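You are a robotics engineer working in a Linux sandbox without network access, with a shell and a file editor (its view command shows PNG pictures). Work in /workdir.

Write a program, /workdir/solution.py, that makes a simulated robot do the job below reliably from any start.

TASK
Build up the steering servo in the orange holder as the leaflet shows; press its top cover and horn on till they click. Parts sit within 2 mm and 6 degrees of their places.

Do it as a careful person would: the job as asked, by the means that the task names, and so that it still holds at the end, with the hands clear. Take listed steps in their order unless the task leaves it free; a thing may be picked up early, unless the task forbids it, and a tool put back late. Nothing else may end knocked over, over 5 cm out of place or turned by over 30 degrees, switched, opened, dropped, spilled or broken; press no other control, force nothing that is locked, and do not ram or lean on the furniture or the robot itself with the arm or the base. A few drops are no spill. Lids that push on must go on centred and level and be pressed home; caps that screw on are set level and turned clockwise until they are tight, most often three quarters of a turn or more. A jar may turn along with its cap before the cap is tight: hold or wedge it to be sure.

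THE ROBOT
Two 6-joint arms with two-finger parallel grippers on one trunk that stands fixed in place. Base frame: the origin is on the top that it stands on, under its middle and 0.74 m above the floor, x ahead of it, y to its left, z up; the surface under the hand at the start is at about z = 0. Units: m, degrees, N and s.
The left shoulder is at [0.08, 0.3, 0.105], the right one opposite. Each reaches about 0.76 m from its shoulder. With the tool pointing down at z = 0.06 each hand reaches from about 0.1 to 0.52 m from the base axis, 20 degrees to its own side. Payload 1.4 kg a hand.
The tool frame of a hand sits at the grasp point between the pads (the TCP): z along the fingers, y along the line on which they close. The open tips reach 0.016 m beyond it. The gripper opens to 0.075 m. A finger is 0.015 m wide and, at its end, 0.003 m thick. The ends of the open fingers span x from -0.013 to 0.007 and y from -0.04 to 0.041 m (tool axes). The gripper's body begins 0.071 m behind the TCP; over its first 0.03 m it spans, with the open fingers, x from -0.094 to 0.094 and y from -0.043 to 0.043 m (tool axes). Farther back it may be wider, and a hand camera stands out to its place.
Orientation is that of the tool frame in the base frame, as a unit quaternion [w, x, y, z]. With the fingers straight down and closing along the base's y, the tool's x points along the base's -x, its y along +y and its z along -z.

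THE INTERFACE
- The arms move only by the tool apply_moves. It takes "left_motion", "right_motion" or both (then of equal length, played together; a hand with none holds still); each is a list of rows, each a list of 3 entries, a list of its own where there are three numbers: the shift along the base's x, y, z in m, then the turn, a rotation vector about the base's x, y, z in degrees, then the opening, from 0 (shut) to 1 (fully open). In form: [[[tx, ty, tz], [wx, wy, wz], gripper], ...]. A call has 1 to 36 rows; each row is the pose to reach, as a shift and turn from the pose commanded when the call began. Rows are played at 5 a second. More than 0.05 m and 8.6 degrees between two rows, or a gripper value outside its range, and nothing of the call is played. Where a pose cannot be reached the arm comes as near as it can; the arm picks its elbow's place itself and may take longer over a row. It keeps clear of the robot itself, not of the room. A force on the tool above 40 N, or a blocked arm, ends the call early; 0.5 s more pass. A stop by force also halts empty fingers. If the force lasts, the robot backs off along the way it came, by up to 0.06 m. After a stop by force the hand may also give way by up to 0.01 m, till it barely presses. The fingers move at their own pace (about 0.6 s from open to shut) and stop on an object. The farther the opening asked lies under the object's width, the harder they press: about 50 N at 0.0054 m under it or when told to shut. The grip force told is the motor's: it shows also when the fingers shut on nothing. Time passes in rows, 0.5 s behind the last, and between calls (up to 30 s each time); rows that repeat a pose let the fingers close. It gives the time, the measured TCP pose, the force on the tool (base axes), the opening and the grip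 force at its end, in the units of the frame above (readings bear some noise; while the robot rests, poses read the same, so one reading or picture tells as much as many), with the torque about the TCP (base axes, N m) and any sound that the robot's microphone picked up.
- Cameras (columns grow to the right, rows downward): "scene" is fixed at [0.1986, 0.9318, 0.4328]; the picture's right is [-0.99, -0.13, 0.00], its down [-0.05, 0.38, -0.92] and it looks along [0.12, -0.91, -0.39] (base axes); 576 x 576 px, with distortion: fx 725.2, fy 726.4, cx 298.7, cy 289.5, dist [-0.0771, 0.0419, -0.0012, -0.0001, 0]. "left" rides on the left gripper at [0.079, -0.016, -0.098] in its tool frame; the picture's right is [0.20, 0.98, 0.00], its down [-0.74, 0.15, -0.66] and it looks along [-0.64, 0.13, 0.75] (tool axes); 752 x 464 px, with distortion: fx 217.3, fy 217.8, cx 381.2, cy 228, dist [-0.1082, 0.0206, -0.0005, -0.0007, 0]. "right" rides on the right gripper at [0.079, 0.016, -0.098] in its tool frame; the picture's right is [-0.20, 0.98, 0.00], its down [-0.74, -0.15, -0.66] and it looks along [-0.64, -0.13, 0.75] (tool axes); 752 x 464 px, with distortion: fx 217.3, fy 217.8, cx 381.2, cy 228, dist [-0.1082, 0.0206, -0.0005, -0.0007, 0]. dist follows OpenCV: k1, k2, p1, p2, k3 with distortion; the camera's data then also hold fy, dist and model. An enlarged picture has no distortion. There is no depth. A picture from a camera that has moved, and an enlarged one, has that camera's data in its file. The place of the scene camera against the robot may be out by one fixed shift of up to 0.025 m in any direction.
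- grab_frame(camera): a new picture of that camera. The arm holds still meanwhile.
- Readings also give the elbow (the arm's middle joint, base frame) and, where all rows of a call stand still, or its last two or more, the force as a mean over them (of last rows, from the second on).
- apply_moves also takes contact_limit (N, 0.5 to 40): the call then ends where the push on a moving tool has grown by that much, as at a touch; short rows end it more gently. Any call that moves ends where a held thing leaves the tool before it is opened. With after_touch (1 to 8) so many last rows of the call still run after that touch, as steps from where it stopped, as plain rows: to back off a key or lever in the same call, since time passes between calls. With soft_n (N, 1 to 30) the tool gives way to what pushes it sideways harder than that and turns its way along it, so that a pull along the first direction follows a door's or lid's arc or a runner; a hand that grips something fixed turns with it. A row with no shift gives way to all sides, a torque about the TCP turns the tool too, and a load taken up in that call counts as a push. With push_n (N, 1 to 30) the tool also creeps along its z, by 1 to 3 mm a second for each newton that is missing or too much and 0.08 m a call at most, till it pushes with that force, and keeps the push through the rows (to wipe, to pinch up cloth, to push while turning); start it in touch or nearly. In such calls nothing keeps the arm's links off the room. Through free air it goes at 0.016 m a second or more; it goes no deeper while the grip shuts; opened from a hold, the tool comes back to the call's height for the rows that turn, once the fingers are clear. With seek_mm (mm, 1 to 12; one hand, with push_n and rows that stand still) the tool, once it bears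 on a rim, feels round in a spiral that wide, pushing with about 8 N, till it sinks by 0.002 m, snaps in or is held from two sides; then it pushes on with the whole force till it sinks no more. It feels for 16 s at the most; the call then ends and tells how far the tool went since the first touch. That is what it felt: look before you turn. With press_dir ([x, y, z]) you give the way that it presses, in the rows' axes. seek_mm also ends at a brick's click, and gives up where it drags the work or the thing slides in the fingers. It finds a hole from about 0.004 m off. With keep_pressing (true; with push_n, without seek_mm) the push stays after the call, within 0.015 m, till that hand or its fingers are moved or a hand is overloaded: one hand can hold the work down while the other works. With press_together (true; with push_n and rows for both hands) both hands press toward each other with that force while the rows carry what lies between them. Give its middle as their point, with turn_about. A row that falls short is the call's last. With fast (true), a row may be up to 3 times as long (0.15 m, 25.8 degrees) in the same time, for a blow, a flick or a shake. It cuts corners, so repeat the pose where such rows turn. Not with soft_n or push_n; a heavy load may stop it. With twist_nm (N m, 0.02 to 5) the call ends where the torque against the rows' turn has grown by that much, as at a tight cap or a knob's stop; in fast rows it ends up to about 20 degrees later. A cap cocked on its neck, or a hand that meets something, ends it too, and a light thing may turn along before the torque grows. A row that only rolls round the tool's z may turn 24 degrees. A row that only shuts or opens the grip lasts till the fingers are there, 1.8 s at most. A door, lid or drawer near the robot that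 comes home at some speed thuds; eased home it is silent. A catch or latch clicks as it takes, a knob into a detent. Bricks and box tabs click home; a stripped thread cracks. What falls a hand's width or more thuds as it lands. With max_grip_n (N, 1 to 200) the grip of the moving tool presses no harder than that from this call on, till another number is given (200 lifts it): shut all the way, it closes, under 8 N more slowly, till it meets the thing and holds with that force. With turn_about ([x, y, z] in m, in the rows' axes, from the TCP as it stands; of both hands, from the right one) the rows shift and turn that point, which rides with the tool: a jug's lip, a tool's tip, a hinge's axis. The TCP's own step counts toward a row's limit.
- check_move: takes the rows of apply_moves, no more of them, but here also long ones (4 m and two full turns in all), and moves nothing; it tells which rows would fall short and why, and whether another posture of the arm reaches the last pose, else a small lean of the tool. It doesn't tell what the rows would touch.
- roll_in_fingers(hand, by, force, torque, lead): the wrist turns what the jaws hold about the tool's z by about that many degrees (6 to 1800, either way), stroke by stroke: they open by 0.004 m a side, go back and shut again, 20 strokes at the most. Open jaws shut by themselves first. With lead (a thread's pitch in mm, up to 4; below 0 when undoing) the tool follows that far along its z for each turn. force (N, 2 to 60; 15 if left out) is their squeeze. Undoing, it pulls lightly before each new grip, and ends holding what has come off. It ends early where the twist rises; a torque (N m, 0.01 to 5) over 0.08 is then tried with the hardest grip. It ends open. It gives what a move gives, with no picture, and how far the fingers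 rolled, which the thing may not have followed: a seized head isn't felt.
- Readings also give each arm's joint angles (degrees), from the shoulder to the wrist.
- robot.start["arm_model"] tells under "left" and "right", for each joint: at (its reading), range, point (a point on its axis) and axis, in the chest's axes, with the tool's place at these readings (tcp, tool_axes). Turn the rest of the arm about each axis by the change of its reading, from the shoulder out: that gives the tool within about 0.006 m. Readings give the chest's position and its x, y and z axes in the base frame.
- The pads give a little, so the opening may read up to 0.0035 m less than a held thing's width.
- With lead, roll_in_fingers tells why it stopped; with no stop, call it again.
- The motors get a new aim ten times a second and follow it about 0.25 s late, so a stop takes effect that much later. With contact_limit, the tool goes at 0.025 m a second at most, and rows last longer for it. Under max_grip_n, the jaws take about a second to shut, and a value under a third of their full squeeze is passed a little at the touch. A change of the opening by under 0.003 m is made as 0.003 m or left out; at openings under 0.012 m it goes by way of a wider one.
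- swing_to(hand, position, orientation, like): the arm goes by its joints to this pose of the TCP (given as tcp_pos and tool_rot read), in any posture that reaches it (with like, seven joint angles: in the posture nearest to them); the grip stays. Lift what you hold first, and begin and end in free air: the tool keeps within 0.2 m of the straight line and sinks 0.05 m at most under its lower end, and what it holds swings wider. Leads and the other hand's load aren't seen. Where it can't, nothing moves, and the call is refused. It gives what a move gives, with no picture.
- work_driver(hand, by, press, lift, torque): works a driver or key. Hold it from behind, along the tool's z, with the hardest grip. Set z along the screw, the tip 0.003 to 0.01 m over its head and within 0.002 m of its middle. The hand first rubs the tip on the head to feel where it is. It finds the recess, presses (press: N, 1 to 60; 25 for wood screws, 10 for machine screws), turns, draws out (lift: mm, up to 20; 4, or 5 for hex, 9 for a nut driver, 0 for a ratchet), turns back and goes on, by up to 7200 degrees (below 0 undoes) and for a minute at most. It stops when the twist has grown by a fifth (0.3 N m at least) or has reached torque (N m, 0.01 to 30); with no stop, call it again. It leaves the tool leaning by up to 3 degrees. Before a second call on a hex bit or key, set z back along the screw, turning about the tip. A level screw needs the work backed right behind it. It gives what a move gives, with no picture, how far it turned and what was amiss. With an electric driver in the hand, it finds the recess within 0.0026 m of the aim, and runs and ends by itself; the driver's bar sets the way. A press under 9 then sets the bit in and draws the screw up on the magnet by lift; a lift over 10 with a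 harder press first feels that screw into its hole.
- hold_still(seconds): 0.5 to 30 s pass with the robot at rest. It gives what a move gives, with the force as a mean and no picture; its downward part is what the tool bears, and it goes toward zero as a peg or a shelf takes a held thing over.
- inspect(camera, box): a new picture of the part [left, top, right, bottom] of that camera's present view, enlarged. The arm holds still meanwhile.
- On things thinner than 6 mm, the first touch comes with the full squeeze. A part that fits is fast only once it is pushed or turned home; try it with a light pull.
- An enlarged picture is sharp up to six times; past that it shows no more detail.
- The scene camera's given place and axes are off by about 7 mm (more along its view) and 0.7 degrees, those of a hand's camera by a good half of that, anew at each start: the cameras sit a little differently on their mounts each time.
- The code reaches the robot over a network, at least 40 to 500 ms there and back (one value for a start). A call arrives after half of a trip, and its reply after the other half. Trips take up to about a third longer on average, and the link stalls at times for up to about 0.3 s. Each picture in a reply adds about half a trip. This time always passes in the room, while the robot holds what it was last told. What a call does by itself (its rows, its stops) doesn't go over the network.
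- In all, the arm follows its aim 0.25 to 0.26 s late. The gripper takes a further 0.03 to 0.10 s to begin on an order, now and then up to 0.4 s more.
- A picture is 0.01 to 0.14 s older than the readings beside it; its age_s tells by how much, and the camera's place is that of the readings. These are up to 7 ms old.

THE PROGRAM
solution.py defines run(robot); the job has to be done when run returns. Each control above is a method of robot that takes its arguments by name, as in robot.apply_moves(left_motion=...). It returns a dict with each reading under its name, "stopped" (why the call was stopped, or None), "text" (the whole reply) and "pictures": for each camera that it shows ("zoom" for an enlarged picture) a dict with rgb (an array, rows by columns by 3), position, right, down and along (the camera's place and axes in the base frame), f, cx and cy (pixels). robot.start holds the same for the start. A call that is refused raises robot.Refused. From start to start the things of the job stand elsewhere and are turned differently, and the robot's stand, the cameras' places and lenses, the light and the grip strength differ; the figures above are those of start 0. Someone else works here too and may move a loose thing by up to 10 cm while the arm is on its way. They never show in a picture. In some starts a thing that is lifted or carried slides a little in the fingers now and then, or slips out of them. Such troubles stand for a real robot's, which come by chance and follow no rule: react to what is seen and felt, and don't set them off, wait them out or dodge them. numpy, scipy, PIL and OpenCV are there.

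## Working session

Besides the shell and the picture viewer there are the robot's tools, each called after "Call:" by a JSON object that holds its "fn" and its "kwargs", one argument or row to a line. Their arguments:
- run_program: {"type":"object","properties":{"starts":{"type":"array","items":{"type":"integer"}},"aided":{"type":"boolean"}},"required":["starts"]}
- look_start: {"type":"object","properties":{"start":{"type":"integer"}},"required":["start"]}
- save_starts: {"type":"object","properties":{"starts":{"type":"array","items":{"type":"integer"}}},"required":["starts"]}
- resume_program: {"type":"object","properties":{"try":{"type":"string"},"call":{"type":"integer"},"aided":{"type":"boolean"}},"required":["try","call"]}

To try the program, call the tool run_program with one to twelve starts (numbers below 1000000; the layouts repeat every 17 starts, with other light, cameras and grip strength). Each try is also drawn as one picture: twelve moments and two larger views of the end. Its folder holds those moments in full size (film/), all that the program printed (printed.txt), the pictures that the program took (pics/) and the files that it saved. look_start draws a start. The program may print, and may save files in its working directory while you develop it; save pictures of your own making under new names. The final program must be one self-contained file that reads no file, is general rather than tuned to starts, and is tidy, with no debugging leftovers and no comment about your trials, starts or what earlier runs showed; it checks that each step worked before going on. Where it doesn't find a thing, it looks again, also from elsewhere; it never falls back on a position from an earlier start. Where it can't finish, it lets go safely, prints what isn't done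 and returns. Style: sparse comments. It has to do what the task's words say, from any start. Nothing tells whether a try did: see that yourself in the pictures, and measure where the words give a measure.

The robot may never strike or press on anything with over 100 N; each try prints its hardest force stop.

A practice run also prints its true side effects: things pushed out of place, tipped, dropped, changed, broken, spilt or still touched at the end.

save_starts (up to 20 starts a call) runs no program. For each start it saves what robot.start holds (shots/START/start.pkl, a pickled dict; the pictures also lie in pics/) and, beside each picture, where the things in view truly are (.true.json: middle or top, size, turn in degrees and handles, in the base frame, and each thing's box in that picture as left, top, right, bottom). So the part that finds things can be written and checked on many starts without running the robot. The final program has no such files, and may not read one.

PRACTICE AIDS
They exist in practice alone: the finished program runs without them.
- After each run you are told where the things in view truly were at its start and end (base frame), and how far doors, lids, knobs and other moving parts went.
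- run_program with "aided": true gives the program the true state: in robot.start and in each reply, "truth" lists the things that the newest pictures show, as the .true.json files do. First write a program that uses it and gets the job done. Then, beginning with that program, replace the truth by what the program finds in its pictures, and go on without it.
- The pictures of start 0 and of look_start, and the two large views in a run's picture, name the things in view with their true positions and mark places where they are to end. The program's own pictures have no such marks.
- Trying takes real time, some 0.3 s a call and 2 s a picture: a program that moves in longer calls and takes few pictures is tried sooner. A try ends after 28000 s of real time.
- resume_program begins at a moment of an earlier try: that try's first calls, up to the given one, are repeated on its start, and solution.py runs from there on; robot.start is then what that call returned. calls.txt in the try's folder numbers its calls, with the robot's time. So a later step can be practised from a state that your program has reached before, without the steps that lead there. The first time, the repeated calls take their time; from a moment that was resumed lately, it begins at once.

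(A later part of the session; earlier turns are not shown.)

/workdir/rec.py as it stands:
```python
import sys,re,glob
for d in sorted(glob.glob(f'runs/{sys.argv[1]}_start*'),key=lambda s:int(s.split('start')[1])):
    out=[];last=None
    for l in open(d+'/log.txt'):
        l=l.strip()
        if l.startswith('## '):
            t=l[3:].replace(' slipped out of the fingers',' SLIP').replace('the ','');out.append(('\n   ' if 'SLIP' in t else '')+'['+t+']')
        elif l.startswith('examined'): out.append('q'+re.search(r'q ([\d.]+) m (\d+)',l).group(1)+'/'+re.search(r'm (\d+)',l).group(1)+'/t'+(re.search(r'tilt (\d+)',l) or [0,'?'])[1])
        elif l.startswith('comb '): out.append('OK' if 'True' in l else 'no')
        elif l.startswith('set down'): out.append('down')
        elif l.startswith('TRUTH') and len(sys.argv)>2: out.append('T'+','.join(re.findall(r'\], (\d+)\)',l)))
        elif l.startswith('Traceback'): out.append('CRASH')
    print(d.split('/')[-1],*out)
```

Call:
{"fn": "run_program", "kwargs": {
  "starts": [27,34,35,36,37,38,39,40,41,42],
  "aided": true
}}

```text
start 27: the program ran to its end; ended at 1123 s after 816 calls; force stops 0; side effects: none; picture: runs/028_start27/film.png
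truly, at the start (base frame, m): servo case middle [0.241, 0.071, 0.03], turned -163.0 degrees; servo gear middle [0.339, 0.37, 0.024], turned -155.0 degrees; servo gear middle [0.434, 0.413, 0.025], turned -155.0 degrees; servo gear middle [0.456, 0.366, 0.025], turned -155.0 degrees; output gear middle [0.387, 0.392, 0.034], turned -155.0 degrees; ball bearing middle [0.408, 0.344, 0.023], turned -155.0 degrees; dust seal middle [0.361, 0.323, 0.022], turned -155.0 degrees; servo top cover middle [0.311, -0.068, 0.015], turned -10.0 degrees; servo horn middle [0.139, 0.055, 0.006], turned -147.0 degrees; peg block middle [0.398, 0.368, 0.013], turned -155.0 degrees; notebook middle [0.262, -0.368, 0.007], turned -143.0 degrees; leaflet middle [0.596, 0.083, 0.133], turned -115.0 degrees
truly, at the end (base frame, m): servo case middle [0.389, 0.17, 0.036], turned -135.0 degrees; servo gear middle [0.378, 0.158, 0.053], turned -127.0 degrees; servo gear middle [0.39, 0.17, 0.058], turned -123.0 degrees; output gear middle [0.378, 0.158, 0.071], turned -127.0 degrees; ball bearing middle [0.377, 0.158, 0.067], turned 153.0 degrees; dust seal middle [0.378, 0.158, 0.075], turned 4.0 degrees; servo top cover middle [0.389, 0.17, 0.059], turned -135.0 degrees; servo horn middle [0.378, 0.158, 0.082], turned 180.0 degrees; notebook middle [0.262, -0.368, 0.007], turned -143.0 degrees; peg block middle [0.398, 0.368, 0.013], turned -155.0 degrees
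the case slipped out of the fingers
the white gear slipped out of the fingers
the ball bearing slipped out of the fingers
the top cover slipped out of the fingers
the top cover does not go home
The servo is built.

start 34: the program ran to its end; ended at 884 s after 882 calls; force stops 0; side effects: none; picture: runs/028_start34/film.png
truly, at the start (base frame, m): servo case middle [0.268, -0.006, 0.03], turned 123.0 degrees; servo gear middle [0.356, 0.273, 0.024], turned -123.0 degrees; servo gear middle [0.413, 0.36, 0.025], turned -123.0 degrees; servo gear middle [0.457, 0.331, 0.025], turned -123.0 degrees; output gear middle [0.385, 0.317, 0.034], turned -123.0 degrees; ball bearing middle [0.428, 0.288, 0.023], turned -123.0 degrees; dust seal middle [0.399, 0.245, 0.022], turned -123.0 degrees; servo top cover middle [0.221, -0.107, 0.015], turned 56.0 degrees; servo horn middle [0.324, 0.209, 0.006], turned -69.0 degrees; peg block middle [0.406, 0.302, 0.013], turned -123.0 degrees; notebook middle [0.191, -0.438, 0.007], turned -143.0 degrees; leaflet middle [0.562, 0.001, 0.133], turned -126.0 degrees
truly, at the end (base frame, m): servo case middle [0.318, 0.1, 0.036], turned -135.0 degrees; output gear middle [0.307, 0.089, 0.071], turned 86.0 degrees; dust seal middle [0.35, 0.17, 0.002], turned 165.0 degrees; servo top cover middle [0.318, 0.1, 0.059], turned -135.0 degrees; servo horn middle [0.324, 0.209, 0.006], turned -69.0 degrees; notebook middle [0.191, -0.438, 0.007], turned -143.0 degrees; peg block middle [0.406, 0.302, 0.013], turned -124.0 degrees
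the black gear slipped out of the fingers
the ball bearing slipped out of the fingers
the top cover is not where it was
the dust seal slipped out of the fingers
the dust seal is not where it was
the dust seal is not where it was
the fingers missed the dust seal
the dust seal is not where it was
the dust seal is not where it was
the fingers missed the dust seal
the dust seal is not where it was
the dust seal is not where it was
the dust seal is not where it was
the fingers missed the dust seal
the dust seal is not where it was
Not done: dust seal, horn

start 35: the program ran to its end; ended at 1406 s after 1000 calls; force stops 0; side effects: none; picture: runs/028_start35/film.png
truly, at the start (base frame, m): servo case middle [0.358, 0.303, 0.03], turned 70.0 degrees; servo gear middle [0.451, 0.209, 0.024], turned -109.0 degrees; servo gear middle [0.485, 0.307, 0.025], turned -109.0 degrees; servo gear middle [0.534, 0.29, 0.025], turned -109.0 degrees; output gear middle [0.468, 0.258, 0.034], turned -109.0 degrees; ball bearing middle [0.517, 0.241, 0.023], turned -109.0 degrees; dust seal middle [0.5, 0.192, 0.022], turned -109.0 degrees; servo top cover middle [0.178, 0.117, 0.015], turned -44.0 degrees; servo horn middle [0.464, 0.093, 0.006], turned -31.0 degrees; peg block middle [0.492, 0.25, 0.013], turned -109.0 degrees; notebook middle [0.191, -0.438, 0.007], turned -143.0 degrees; leaflet middle [0.496, -0.098, 0.133], turned -132.0 degrees
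truly, at the end (base frame, m): servo case middle [0.318, 0.099, 0.036], turned -135.0 degrees; output gear middle [0.307, 0.088, 0.071], turned 106.0 degrees; dust seal middle [0.488, 0.181, 0.014], turned -139.0 degrees; servo top cover middle [0.318, 0.099, 0.059], turned -135.0 degrees; servo horn middle [0.464, 0.093, 0.006], turned -31.0 degrees; notebook middle [0.191, -0.438, 0.007], turned -143.0 degrees; peg block middle [0.493, 0.25, 0.013], turned -109.0 degrees; leaflet middle [0.496, -0.098, 0.133], turned -132.0 degrees
the case slipped out of the fingers
the case is not where it was
the brass gear slipped out of the fingers
the ball bearing slipped out of the fingers
the dust seal slipped out of the fingers
the fingers missed the dust seal
the fingers missed the dust seal
the fingers missed the dust seal
the fingers missed the dust seal
the fingers missed the dust seal
the fingers missed the dust seal
the fingers missed the dust seal
the fingers missed the dust seal
the fingers missed the dust seal
the fingers missed the dust seal
the fingers missed the dust seal
Not done: dust seal, horn

start 36: the program ran to its end; ended at 1007 s after 746 calls; force stops 0; side effects: none; picture: runs/028_start36/film.png
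truly, at the start (base frame, m): servo case middle [0.416, -0.355, 0.03], turned -92.0 degrees; servo gear middle [0.13, -0.004, 0.024], turned -125.0 degrees; servo gear middle [0.19, 0.081, 0.025], turned -125.0 degrees; servo gear middle [0.233, 0.051, 0.025], turned -125.0 degrees; output gear middle [0.16, 0.039, 0.034], turned -125.0 degrees; ball bearing middle [0.202, 0.008, 0.023], turned -125.0 degrees; dust seal middle [0.172, -0.034, 0.022], turned -125.0 degrees; servo top cover middle [0.26, -0.313, 0.015], turned 149.0 degrees; servo horn middle [0.331, -0.232, 0.006], turned -75.0 degrees; parts bin middle [0.605, 0.315, 0.063], turned -86.0 degrees; leaflet middle [0.579, -0.127, 0.133], turned -81.0 degrees; peg block middle [0.181, 0.024, 0.013], turned -125.0 degrees; thumb nut middle [0.32, 0.665, 0.006], turned -90.0 degrees; notebook middle [0.595, -0.625, 0.007], turned -98.0 degrees; thumb nut middle [0.27, 0.665, 0.006], turned -90.0 degrees; white body shell middle [0.605, 0.671, 0.043], turned 90.0 degrees
truly, at the end (base frame, m): servo case middle [0.305, -0.155, 0.036], turned -90.0 degrees; servo gear middle [0.306, -0.154, 0.048], turned 117.0 degrees; servo gear middle [0.306, -0.171, 0.053], turned 83.0 degrees; servo gear middle [0.306, -0.154, 0.058], turned 26.0 degrees; output gear middle [0.306, -0.171, 0.071], turned 38.0 degrees; ball bearing middle [0.306, -0.171, 0.067], turned 75.0 degrees; dust seal middle [0.172, -0.034, 0.022], turned -125.0 degrees; servo top cover middle [0.222, -0.393, 0.016], turned 99.0 degrees; servo horn middle [0.331, -0.232, 0.006], turned -75.0 degrees; thumb nut middle [0.27, 0.665, 0.006], turned -90.0 degrees; peg block middle [0.181, 0.024, 0.013], turned -125.0 degrees; finned controller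 middle [0.205, 0.695, 0.011], turned -90.0 degrees; motor heat sink middle [0.12, 0.695, 0.025], turned -90.0 degrees; parts bin middle [0.605, 0.315, 0.063], turned -86.0 degrees; leaflet middle [0.579, -0.127, 0.133], turned -81.0 degrees
the brass gear slipped out of the fingers
the brass gear is not where it was
the brass gear is not where it was
the brass gear is not where it was
the brass gear is not where it was
the brass gear is not where it was
the brass gear is not where it was
the brass gear is not where it was
the brass gear is not where it was
the brass gear is not where it was
the brass gear is not where it was
the black gear slipped out of the fingers
the top cover slipped out of the fingers
CRASH ValueError('attempt to get argmax of an empty sequence')

start 37: the program ran to its end; ended at 1676 s after 1359 calls; force stops 0; side effects: none; picture: runs/028_start37/film.png
truly, at the start (base frame, m): servo case middle [0.303, -0.019, 0.03], turned 35.0 degrees; servo gear middle [0.424, 0.221, 0.024], turned -130.0 degrees; servo gear middle [0.49, 0.301, 0.025], turned -130.0 degrees; servo gear middle [0.531, 0.268, 0.025], turned -130.0 degrees; output gear middle [0.457, 0.261, 0.034], turned -130.0 degrees; ball bearing middle [0.497, 0.228, 0.023], turned -130.0 degrees; dust seal middle [0.464, 0.188, 0.022], turned -130.0 degrees; servo top cover middle [0.18, 0.179, 0.015], turned 107.0 degrees; servo horn middle [0.185, -0.043, 0.006], turned -156.0 degrees; peg block middle [0.477, 0.245, 0.013], turned -130.0 degrees; notebook middle [0.191, -0.438, 0.007], turned -143.0 degrees; leaflet middle [0.521, -0.047, 0.133], turned -140.0 degrees
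truly, at the end (base frame, m): servo case middle [0.318, 0.099, 0.036], turned -135.0 degrees; output gear middle [0.307, 0.087, 0.071], turned 101.0 degrees; dust seal middle [0.438, 0.189, 0.014], turned -29.0 degrees; servo top cover middle [0.318, 0.099, 0.059], turned -135.0 degrees; servo horn middle [0.185, -0.043, 0.006], turned -156.0 degrees; notebook middle [0.191, -0.438, 0.007], turned -143.0 degrees; peg block middle [0.478, 0.245, 0.013], turned -129.0 degrees; leaflet middle [0.521, -0.047, 0.133], turned -140.0 degrees
the white gear slipped out of the fingers
the black gear slipped out of the fingers
the black gear is not where it was
the black gear slipped out of the fingers
the black gear is not where it was
the output gear slipped out of the fingers
the held thing left the tool
the dust seal slipped out of the fingers
the fingers missed the dust seal
the fingers missed the dust seal
the fingers missed the dust seal
the fingers missed the dust seal
the fingers missed the dust seal
the fingers missed the dust seal
the fingers missed the dust seal
the fingers missed the dust seal
the fingers missed the dust seal
the fingers missed the dust seal
the fingers missed the dust seal
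Not done: dust seal, horn

start 38: the program ran to its end; ended at 265 s after 180 calls; force stops 0; side effects: none; picture: runs/028_start38/film.png
truly, at the start (base frame, m): servo case middle [0.207, 0.192, 0.03], turned 15.0 degrees; servo gear middle [0.458, 0.299, 0.024], turned -144.0 degrees; servo gear middle [0.542, 0.36, 0.025], turned -144.0 degrees; servo gear middle [0.573, 0.318, 0.025], turned -144.0 degrees; output gear middle [0.5, 0.33, 0.034], turned -144.0 degrees; ball bearing middle [0.531, 0.288, 0.023], turned -144.0 degrees; dust seal middle [0.489, 0.257, 0.022], turned -144.0 degrees; servo top cover middle [0.172, -0.079, 0.015], turned 51.0 degrees; servo horn middle [0.298, 0.036, 0.006], turned 21.0 degrees; peg block middle [0.515, 0.309, 0.013], turned -144.0 degrees; notebook middle [0.226, -0.403, 0.007], turned -143.0 degrees; leaflet middle [0.543, 0.045, 0.133], turned -126.0 degrees
truly, at the end (base frame, m): servo case middle [0.353, 0.134, 0.036], turned -135.0 degrees; servo gear middle [0.354, 0.135, 0.048], turned 141.0 degrees; servo gear middle [0.526, 0.317, 0.017], turned -162.0 degrees; servo gear middle [0.573, 0.318, 0.025], turned -144.0 degrees; output gear middle [0.5, 0.33, 0.034], turned -144.0 degrees; ball bearing middle [0.531, 0.288, 0.023], turned -144.0 degrees; dust seal middle [0.489, 0.257, 0.022], turned -144.0 degrees; servo top cover middle [0.172, -0.079, 0.015], turned 51.0 degrees; servo horn middle [0.298, 0.036, 0.006], turned 21.0 degrees; peg block middle [0.515, 0.309, 0.013], turned -144.0 degrees; notebook middle [0.226, -0.403, 0.007], turned -143.0 degrees; leaflet middle [0.543, 0.045, 0.133], turned -126.0 degrees; parts bin middle [0.898, 0.255, 0.063],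 turned -131.0 degrees
the case slipped out of the fingers
the brass gear slipped out of the fingers
CRASH ValueError('attempt to get argmax of an empty sequence')

start 39: the program ran to its end; ended at 201 s after 129 calls; force stops 0; side effects: none; picture: runs/028_start39/film.png
truly, at the start (base frame, m): servo case middle [0.271, 0.162, 0.03], turned -113.0 degrees; servo gear middle [0.487, 0.25, 0.024], turned -132.0 degrees; servo gear middle [0.557, 0.327, 0.025], turned -132.0 degrees; servo gear middle [0.595, 0.292, 0.025], turned -132.0 degrees; output gear middle [0.522, 0.289, 0.034], turned -132.0 degrees; ball bearing middle [0.56, 0.254, 0.023], turned -132.0 degrees; dust seal middle [0.525, 0.215, 0.022], turned -132.0 degrees; servo top cover middle [0.171, -0.094, 0.015], turned 84.0 degrees; servo horn middle [0.275, 0.046, 0.006], turned 101.0 degrees; notebook middle [0.262, -0.368, 0.007], turned -143.0 degrees; peg block middle [0.541, 0.271, 0.013], turned -132.0 degrees; leaflet middle [0.465, -0.055, 0.133], turned -132.0 degrees
truly, at the end (base frame, m): servo case middle [0.193, 0.033, 0.03], turned -120.0 degrees; servo gear middle [0.487, 0.25, 0.024], turned -132.0 degrees; servo gear middle [0.557, 0.327, 0.025], turned -132.0 degrees; servo gear middle [0.595, 0.292, 0.025], turned -132.0 degrees; output gear middle [0.522, 0.289, 0.034], turned -132.0 degrees; ball bearing middle [0.56, 0.254, 0.023], turned -132.0 degrees; dust seal middle [0.525, 0.215, 0.022], turned -132.0 degrees; servo top cover middle [0.171, -0.094, 0.015], turned 84.0 degrees; servo horn middle [0.275, 0.046, 0.006], turned 101.0 degrees; notebook middle [0.262, -0.368, 0.007], turned -143.0 degrees; leaflet middle [0.463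, -0.053, 0.133], turned -133.0 degrees; peg block middle [0.541, 0.271, 0.013], turned -132.0 degrees
the case slipped out of the fingers
CRASH ValueError('attempt to get argmax of an empty sequence')

start 40: the program ran to its end; ended at 638 s after 611 calls; force stops 0; side effects: none; picture: runs/028_start40/film.png
truly, at the start (base frame, m): servo case middle [0.129, -0.008, 0.03], turned -47.0 degrees; servo gear middle [0.523, 0.288, 0.024], turned -99.0 degrees; servo gear middle [0.539, 0.391, 0.025], turned -99.0 degrees; servo gear middle [0.591, 0.383, 0.025], turned -99.0 degrees; output gear middle [0.531, 0.34, 0.034], turned -99.0 degrees; ball bearing middle [0.583, 0.332, 0.023], turned -99.0 degrees; dust seal middle [0.575, 0.28, 0.022], turned -99.0 degrees; servo top cover middle [0.418, 0.073, 0.015], turned 28.0 degrees; servo horn middle [0.273, -0.001, 0.006], turned 103.0 degrees; notebook middle [0.262, -0.368, 0.007], turned -143.0 degrees; leaflet middle [0.501, -0.047, 0.133], turned -134.0 degrees
truly, at the end (base frame, m): servo case middle [0.389, 0.17, 0.036], turned -135.0 degrees; servo gear middle [0.39, 0.171, 0.048], turned -148.0 degrees; servo gear middle [0.378, 0.159, 0.053], turned 141.0 degrees; servo gear middle [0.39, 0.171, 0.058], turned -58.0 degrees; output gear middle [0.201, -0.023, 0.014], turned -39.0 degrees; ball bearing middle [0.583, 0.332, 0.023], turned -99.0 degrees; dust seal middle [0.575, 0.28, 0.022], turned -99.0 degrees; servo top cover middle [0.418, 0.073, 0.015], turned 28.0 degrees; servo horn middle [0.273, -0.001, 0.006], turned 103.0 degrees; notebook middle [0.262, -0.368, 0.007], turned -143.0 degrees; leaflet middle [0.501, -0.047, 0.133], turned -134.0 degrees
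the brass gear slipped out of the fingers
the black gear slipped out of the fingers
the output gear slipped out of the fingers
CRASH ValueError('attempt to get argmax of an empty sequence')

start 41: the program ran to its end; ended at 500 s after 577 calls; force stops 0; side effects: none; picture: runs/028_start41/film.png
truly, at the start (base frame, m): servo case middle [0.125, 0.073, 0.03], turned -23.0 degrees; servo gear middle [0.417, 0.356, 0.024], turned -155.0 degrees; servo gear middle [0.511, 0.4, 0.025], turned -155.0 degrees; servo gear middle [0.534, 0.353, 0.025], turned -155.0 degrees; output gear middle [0.464, 0.378, 0.034], turned -155.0 degrees; ball bearing middle [0.486, 0.331, 0.023], turned -155.0 degrees; dust seal middle [0.439, 0.309, 0.022], turned -155.0 degrees; servo top cover middle [0.285, 0.264, 0.015], turned 10.0 degrees; servo horn middle [0.283, 0.143, 0.006], turned -164.0 degrees; peg block middle [0.475, 0.355, 0.013], turned -155.0 degrees; notebook middle [0.226, -0.403, 0.007], turned -143.0 degrees; leaflet middle [0.5, 0.014, 0.133], turned -117.0 degrees
truly, at the end (base frame, m): servo case middle [0.354, 0.134, 0.036], turned -135.0 degrees; servo gear middle [0.342, 0.122, 0.053], turned 90.0 degrees; servo gear middle [0.354, 0.134, 0.058], turned 81.0 degrees; output gear middle [0.342, 0.122, 0.071], turned 16.0 degrees; ball bearing middle [0.525, 0.257, 0.003], turned -143.0 degrees; dust seal middle [0.439, 0.309, 0.022], turned -155.0 degrees; servo top cover middle [0.285, 0.264, 0.015], turned 10.0 degrees; servo horn middle [0.283, 0.143, 0.006], turned -164.0 degrees; notebook middle [0.226, -0.403, 0.007], turned -143.0 degrees; peg block middle [0.475, 0.355, 0.013], turned -155.0 degrees;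 leaflet middle [0.5, 0.014, 0.133], turned -117.0 degrees
the case slipped out of the fingers
the white gear slipped out of the fingers
the ball bearing slipped out of the fingers
the ball bearing is out of reach
the ball bearing is out of reach
the ball bearing is out of reach
the ball bearing is out of reach
the ball bearing is out of reach
the ball bearing is out of reach
the ball bearing is out of reach
the ball bearing is out of reach
the ball bearing is out of reach
the ball bearing is out of reach
the ball bearing is out of reach
Not done: ball bearing, top cover, dust seal, horn

start 42: the program ran to its end; ended at 3517 s after 2457 calls; force stops 0; side effects: none; picture: runs/028_start42/film.png
truly, at the start (base frame, m): servo case middle [0.208, -0.164, 0.03], turned -57.0 degrees; servo gear middle [0.29, 0.295, 0.024], turned -116.0 degrees; servo gear middle [0.335, 0.389, 0.025], turned -116.0 degrees; servo gear middle [0.382, 0.366, 0.025], turned -116.0 degrees; output gear middle [0.312, 0.342, 0.034], turned -116.0 degrees; ball bearing middle [0.359, 0.319, 0.023], turned -116.0 degrees; dust seal middle [0.336, 0.272, 0.022], turned -116.0 degrees; servo top cover middle [0.199, 0.052, 0.015], turned -50.0 degrees; servo horn middle [0.122, -0.047, 0.006], turned -65.0 degrees; peg block middle [0.336, 0.33, 0.013], turned -116.0 degrees; leaflet middle [0.548, 0.182, 0.133], turned -95.0 degrees; notebook middle [0.595, -0.325, 0.007], turned -98.0 degrees; parts bin middle [0.605, 0.615, 0.063], turned -86.0 degrees
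truly, at the end (base frame, m): servo case middle [0.305, 0.145, 0.036], turned -90.0 degrees; output gear middle [0.305, 0.128, 0.071], turned 132.0 degrees; servo top cover middle [0.305, 0.145, 0.059], turned -90.0 degrees; servo horn middle [0.122, -0.047, 0.006], turned -65.0 degrees; peg block middle [0.336, 0.33, 0.013], turned -116.0 degrees; leaflet middle [0.548, 0.182, 0.133], turned -95.0 degrees; notebook middle [0.595, -0.325, 0.007], turned -98.0 degrees
the case slipped out of the fingers
the black gear slipped out of the fingers
the output gear slipped out of the fingers
the output gear is not where it was
the output gear is not where it was
the output gear is not where it was
the output gear is not where it was
the output gear is not where it was
the output gear is not where it was
the output gear is not where it was
the output gear is not where it was
the dust seal slipped out of the fingers
the dust seal is not where it was
the dust seal is not where it was
the dust seal is not where it was
the dust seal is not where it was
the dust seal is not where it was
the dust seal is not where it was
the dust seal is not where it was
the dust seal is not where it was
the dust seal is not where it was
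the dust seal is not where it was
the dust seal is not where it was
Not done: dust seal, horn
```

```bash
cd /workdir && python3 rec.py 028 t | sed 's/ is not where it was/ NW/g; s/fingers missed/MISS/g' | cut -c1-330; grep -A14 Traceback runs/028_start39/log.txt | tail -n 8 | cut -c1-140
```

```text
028_start27 
   [case SLIP] q0.88/68/t16 OK T17 down q0.99/98/t0 OK T0 
   [white gear SLIP] q0.66/57/t0 OK T0,0,0 
   [ball bearing SLIP] q0.87/56/t0 OK T0 
   [top cover SLIP] q0.85/98/t0 OK T0 down [top cover does not go home] down [The servo is built.]
028_start34 
   [black gear SLIP] q0.71/71/t0 OK T0,0 
   [ball bearing SLIP] q0.91/66/t0 OK T0 [top cover NW] q0.84/97/t0 OK T0 
   [dust seal SLIP] q0.94/46/t0 OK T0 [dust seal NW] q0.95/47/t0 OK T0 [dust seal NW] q0.94/46/t0 OK T0 [MISS dust seal] q0.95/47/t0 OK T0 [dust seal NW] q0.95/47/t0 OK T0 [dust seal NW] q0.94/46/t0 OK T0 [MISS dust seal] q0.94/47/t0 OK T0 [dust seal NW] q0.93/46/t0 OK T0 [dust seal NW] q0.94/46/t0 OK T0 [dust seal NW] q0.94/46/
028_start35 
   [case SLIP] q0.33/21/t123 q0.92/105/t89 OK T90 [case NW] q0.90/98/t89 OK T90 down q0.92/91/t0 OK T0 
   [brass gear SLIP] OK T0,0,0 
   [ball bearing SLIP] q0.87/59/t0 OK T180 
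   [dust seal SLIP] q0.93/48/t0 OK T0 [MISS dust seal] q0.94/47/t0 OK T0 [MISS dust seal] q0.94/48/t0 OK T0 [MISS dust seal] q0.94/47/t0 OK T0 [MISS dust seal] q0.94/47/t0 OK T0 [MISS dust seal] q0.94/47/t0 OK T0 [MISS dust seal] q0.93/46/t0 OK T0 [MISS dust seal] q0.94/47/t0 OK T0 [MISS dust seal] q0.94/47/t0 OK T0 [MISS dust s
028_start36 
   [brass gear SLIP] q0.76/83/t0 OK T0,0,0 [brass gear NW] q0.75/81/t0 OK T0,0,0 [brass gear NW] q0.75/81/t0 OK T0,0,0 [brass gear NW] q0.76/82/t0 OK T0,0,0 [brass gear NW] q0.74/78/t0 OK T0,0,0 [brass gear NW] q0.78/88/t0 OK T0,0,0 [brass gear NW] q0.74/79/t0 OK T0,0,0 [brass gear NW] q0.73/78/t0 OK T0,0,0 [brass gear NW] q0.76
   [black gear SLIP] q0.70/71/t0 OK T0,0,0 
   [top cover SLIP] CRASH
028_start37 
   [white gear SLIP] q0.67/60/t0 OK T0,0,0 
   [black gear SLIP] q0.73/35/t179 OK T0,0,0 down q0.69/59/t179 OK T0,0,180 [black gear NW] q0.69/61/t179 OK T0,0,180 down q0.82/68/t136 OK T0,0,137 
   [black gear SLIP] q0.75/60/t136 OK T0,0,137 down q0.43/19/t46 q0.71/17/t161 OK T0,0,90 [black gear NW] q0.37/11/t112 no T0,0,90 q0.84/57/t89 OK T0,0,90 down q0.73/74/t0 OK T0,0,0 
   [output gear SLIP] [held thing left tool] OK T0 
   [dust seal SLIP] q0.95/45/t0 OK T180 [MISS dust seal] q0.95/45/t0 OK T180 [MISS dust seal] q0.95/46/t0 OK T180 [MISS dust seal] q0.95/46/t0 OK T180 [MISS dust seal] q0.94/45/t0 OK T180 [MISS dust seal] q0.94/45/t0 OK T180 [MISS dust seal] q0.95/46/t0 OK T180 [MISS dust seal] q0.95/46/t0 OK T180 [MISS dust seal] q0.95/45/t0 OK
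028_start38 
   [case SLIP] q0.30/13/t179 q0.94/111/t0 OK T0 
   [brass gear SLIP] CRASH
028_start39 
   [case SLIP] q0.89/82/t45 OK T46 down CRASH
028_start40 
   [brass gear SLIP] q0.67/61/t0 OK T0,0,0 
   [black gear SLIP] OK T0,0,0 
   [output gear SLIP] no T110 q0.59/51/t110 no T110 q0.58/53/t109 OK T110 down no T110 q0.58/39/t111 no T110 q0.74/60/t111 OK T110 down CRASH
028_start41 
   [case SLIP] q0.99/82/t0 OK T0 
   [white gear SLIP] q0.65/57/t0 OK T0,0,0 
   [ball bearing SLIP] q0.90/67/t0 OK T180 [ball bearing is out of reach] q0.90/66/t0 OK T180 [ball bearing is out of reach] q0.90/66/t0 OK T180 [ball bearing is out of reach] q0.90/66/t0 OK T180 [ball bearing is out of reach] q0.90/66/t0 OK T180 [ball bearing is out of reach] q0.90/67/t0 OK T180 [ball bearing is out of reach] q
028_start42 
   [case SLIP] q0.96/96/t0 OK T0 
   [black gear SLIP] q0.67/56/t179 OK T0,0,180 down q0.77/61/t136 OK T0,0,137 down q0.73/75/t0 OK T0,0,0 
   [output gear SLIP] q0.68/49/t109 OK T110 down q0.69/69/t0 OK T0 [output gear NW] q0.70/70/t0 OK T0 [output gear NW] q0.67/65/t0 OK T0 [output gear NW] q0.68/68/t0 OK T0 [output gear NW] q0.72/75/t0 OK T0 [output gear NW] q0.69/70/t0 OK T0 [output gear NW] q0.70/71/t0 OK T0 [output gear NW] q0.71/73/t0 OK T0 [output gear NW] q
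   [dust seal SLIP] q0.62/31/t0 no T0 no T0 q0.61/29/t0 OK T0 [dust seal NW] q0.62/30/t0 no T0 q0.62/30/t0 no T0 q0.62/30/t0 OK T0 [dust seal NW] q0.62/30/t0 q0.54/14/t0 no T0 q0.62/30/t0 no T0 q0.61/30/t0 OK T0 [dust seal NW] q0.62/30/t0 no T0 q0.62/30/t0 no T0 q0.61/30/t0 OK T0 [dust seal NW] q0.62/30/t0 no T0 q0.62/30/t0 no T
  File "solution.py", line 1525, in run
    job.build()
    ~~~~~~~~~^^
  File "solution.py", line 1508, in build
    if not self.insist(self.mount, part):
           ~~~~~~~~~~~^^^^^^^^^^^^^^^^^^
  File "solution.py", line 1499, in insist
    if step(*arguments) is not False:
```

```bash
cd /workdir && grep -A60 Traceback runs/028_start39/log.txt | grep "File\|Error" | tail -n 6 | cut -c1-140; f(){ awk -v p="$2" '$0~p{f=1} f' runs/028_start$1/log.txt | grep -v "peek\|holder ok\|block ok\|^      r" | cut -c1-150 | head -$3; echo; }; f 36 "brass gear slipped" 14;  f 42 "output gear is not where" 10; f 34 "dust seal slipped" 34; f 35 "dust seal slipped" 14
```

```text
  File "solution.py", line 1557, in new
  File "solution.py", line 1018, in measure
  File "solution.py", line 1543, in match
  File "solution.py", line 332, in match
  File "solution.py", line 310, in slide
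ValueError: attempt to get argmax of an empty sequence
## the brass gear slipped out of the fingers
    combing [237.41 -10.52   0.  ] call 138
  r holder NO (290.2,-145.6,20.3 yaw -87.9 tilt 0.0) f055 q=0.00 n=0 [plate:0.00 screws:0.00]
    examined [254.81  -8.78   1.86] -> [254.02  -9.83   3.89] q 0.76 m 83 (254.0,-9.8,-0.7 yaw -0.1 tilt 0.2)
    comb True (254.0,-9.8,0.0 yaw -0.1 tilt 0.0)
    TRUTH [([0.305, -0.154, 0.048], 0), ([0.265, -0.005, 0.005], 0), ([0.233, 0.051, 0.025], 0)]
== plan brass gear (254.0,-9.8,0.0 yaw -0.1 tilt 0.0) 33.2 right [11.22  0.  ] call 168
  r brass gear NO (255.8,-10.5,-12.2 yaw 2.2 tilt 0.1) f060 q=0.42 n=75 [bore:0.43 teeth:0.42]
  r brass gear NO (256.4,-9.3,-12.0 yaw 7.5 tilt 0.1) f061 q=0.40 n=73 [bore:0.29 teeth:0.42]
  ! take the brass gear is not where it was f061 q=0.40 n=73 [bore:0.29 teeth:0.42]
## the brass gear is not where it was
    combing [254.02  -9.83   0.  ] call 173
  r holder NO (287.3,-146.3,26.1 yaw -95.9 tilt 0.0) f066 q=0.00 n=0 [plate:0.00 screws:0.00]
    examined [255.29  -8.14  -0.59] -> [254.05  -9.62   3.64] q 0.75 m 81 (254.0,-9.6,-1.0 yaw 0.4 tilt 0.2)

  ! take the output gear is not where it was f139 q=0.49 n=62 [bore:1.00 teeth:0.39]
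## the output gear is not where it was
    combing [272.49  -3.27   0.  ] call 485
    examined [273.14  -2.72  10.7 ] -> [272.5   -3.31  12.84] q 0.70 m 70 (272.4,-3.4,-0.7 yaw 0.6 tilt 0.3)
    comb True (272.5,-3.3,0.0 yaw 0.6 tilt 0.0)
    TRUTH [([0.286, -0.004, 0.014], 0)]
== plan output gear (272.5,-3.3,0.0 yaw 0.6 tilt 0.0) 34.2 left [-9.99  0.  ] call 510
  l output gear NO (275.8,-3.9,-12.6 yaw -2.9 tilt 0.1) f145 q=0.48 n=62 [bore:1.00 teeth:0.39]
  l output gear NO (276.0,-3.7,-13.1 yaw 1.2 tilt 0.2) f146 q=0.47 n=60 [bore:1.00 teeth:0.38]
  ! take the output gear is not where it was f146 q=0.47 n=60 [bore:1.00 teeth:0.38]

## the dust seal slipped out of the fingers
    combing [340.98 152.52   0.  ] call 436
  l peg block NO (393.7,303.1,-6.1 yaw -122.2 tilt 0.0) f163 q=1.00 n=6 [slab:1.00]
    examined [349.78 166.52   1.75] -> [349.85 166.7    1.65] q 0.94 m 46 (349.9,166.7,-0.3 yaw -0.2 tilt 0.0)
    comb True (349.9,166.7,0.0 yaw -0.2 tilt 0.0)
    TRUTH [([0.36, 0.166, 0.002], 0)]
== plan dust seal (349.9,166.7,0.0 yaw -0.2 tilt 0.0) 30.1 left [50.29  0.  ] call 465
  l dust seal ok (349.1,166.3,-1.9 yaw 0.2 tilt 0.0) f165 q=0.96 n=83 [lip:0.83 rim:1.00]
  l dust seal ok (350.2,165.7,-0.3 yaw 0.9 tilt 0.1) f166 q=0.87 n=110 [lip:0.82 rim:0.88]
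  l dust seal NO (350.1,166.2,0.3 yaw 0.5 tilt 0.1) f167 q=0.54 n=79 [lip:0.65 rim:0.52]
  l dust seal ok (350.1,166.2,0.2 yaw 0.5 tilt 0.1) f168 q=0.56 n=83 [lip:0.72 rim:0.52]
  l dust seal NO (350.0,165.5,0.2 yaw 0.4 tilt 0.1) f169 q=0.50 n=76 [lip:0.62 rim:0.47]
  l dust seal NO (349.9,165.5,0.3 yaw -0.0 tilt 0.1) f170 q=0.47 n=71 [lip:0.57 rim:0.44]
  ! take the dust seal is not where it was f170 q=0.47 n=71 [lip:0.57 rim:0.44]
## the dust seal is not where it was
    combing [350.17 166.27   0.  ] call 477
  l peg block NO (390.9,303.3,-6.2 yaw -120.0 tilt 0.0) f178 q=0.80 n=4 [slab:0.80]
    examined [350.02 166.43   1.35] -> [349.92 166.68   1.53] q 0.95 m 47 (349.9,166.7,-0.5 yaw -0.3 tilt 0.1)
    comb True (349.9,166.7,0.0 yaw -0.3 tilt 0.0)
    TRUTH [([0.36, 0.166, 0.002], 0)]
== plan dust seal (349.9,166.7,0.0 yaw -0.3 tilt 0.0) 24.2 left [50.29  0.  ] call 507
  l dust seal ok (349.9,165.8,-1.0 yaw -0.7 tilt 0.0) f180 q=0.98 n=86 [lip:0.91 rim:1.00]
  l dust seal ok (349.8,166.0,-0.6 yaw -0.1 tilt 0.0) f181 q=0.91 n=116 [lip:0.88 rim:0.92]
  l dust seal ok (349.7,165.3,-0.1 yaw 0.3 tilt 0.1) f182 q=0.57 n=85 [lip:0.71 rim:0.53]
  l dust seal NO (349.4,164.8,0.6 yaw -0.2 tilt 0.1) f183 q=0.45 n=70 [lip:0.59 rim:0.42]
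  l dust seal NO (349.4,164.7,0.6 yaw 1.0 tilt 0.1) f184 q=0.49 n=74 [lip:0.59 rim:0.47]
  ! take the dust seal is not where it was f184 q=0.49 n=74 [lip:0.59 rim:0.47]
## the dust seal is not where it was
    combing [349.73 165.23   0.  ] call 518
    examined [349.97 166.58   1.37] -> [349.86 166.7    1.64] q 0.94 m 46 (349.9,166.7,-0.4 yaw -0.2 tilt 0.1)
    comb True (349.9,166.7,0.0 yaw -0.2 tilt 0.0)
    TRUTH [([0.36, 0.166, 0.002], 0)]
== plan dust seal (349.9,166.7,0.0 yaw -0.2 tilt 0.0) 20.3 left [-129.71   24.  ] call 546
  l dust seal ok (349.3,167.6,-0.2 yaw 3.4 tilt 0.1) f193 q=0.95 n=84 [lip:0.75 rim:1.00]

## the dust seal slipped out of the fingers
    combing [461.88 168.24   0.  ] call 506
  l dust seal NO (490.6,188.4,18.3 yaw -109.9 tilt 0.0) f182 q=0.09 n=15 [lip:0.44 rim:0.00]
  l holder NO (293.4,74.3,-19.6 yaw -139.7 tilt 0.0) f183 q=0.00 n=0 []
    examined [480.45 179.26  11.39] -> [479.44 180.82  14.4 ] q 0.93 m 48 (479.4,180.8,12.4 yaw -0.1 tilt 0.1)
    comb True (479.4,180.8,12.0 yaw -0.1 tilt 0.0)
    TRUTH [([0.486, 0.181, 0.014], 0)]
== plan dust seal (479.4,180.8,12.0 yaw -0.1 tilt 0.0) 30.2 left [-120.86    0.  ] call 533
  l dust seal ok (479.6,178.3,10.7 yaw 4.0 tilt 0.0) f188 q=0.94 n=82 [lip:0.72 rim:1.00]
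  l dust seal ok (478.7,179.3,11.0 yaw 4.1 tilt 0.1) f189 q=0.94 n=112 [lip:0.71 rim:1.00]
  l dust seal ok (479.0,180.1,11.9 yaw 4.3 tilt 0.2) f190 q=0.95 n=129 [lip:0.92 rim:0.95]
  l dust seal ok (479.0,180.2,11.9 yaw 4.4 tilt 0.2) f191 q=0.95 n=131 [lip:0.91 rim:0.96]
  l dust seal ok (479.1,180.6,12.1 yaw 3.8 tilt 0.2) f192 q=0.95 n=132 [lip:0.91 rim:0.97]
  ! take the fingers missed the dust seal f192 q=0.95 n=132 [lip:0.91 rim:0.97]
```

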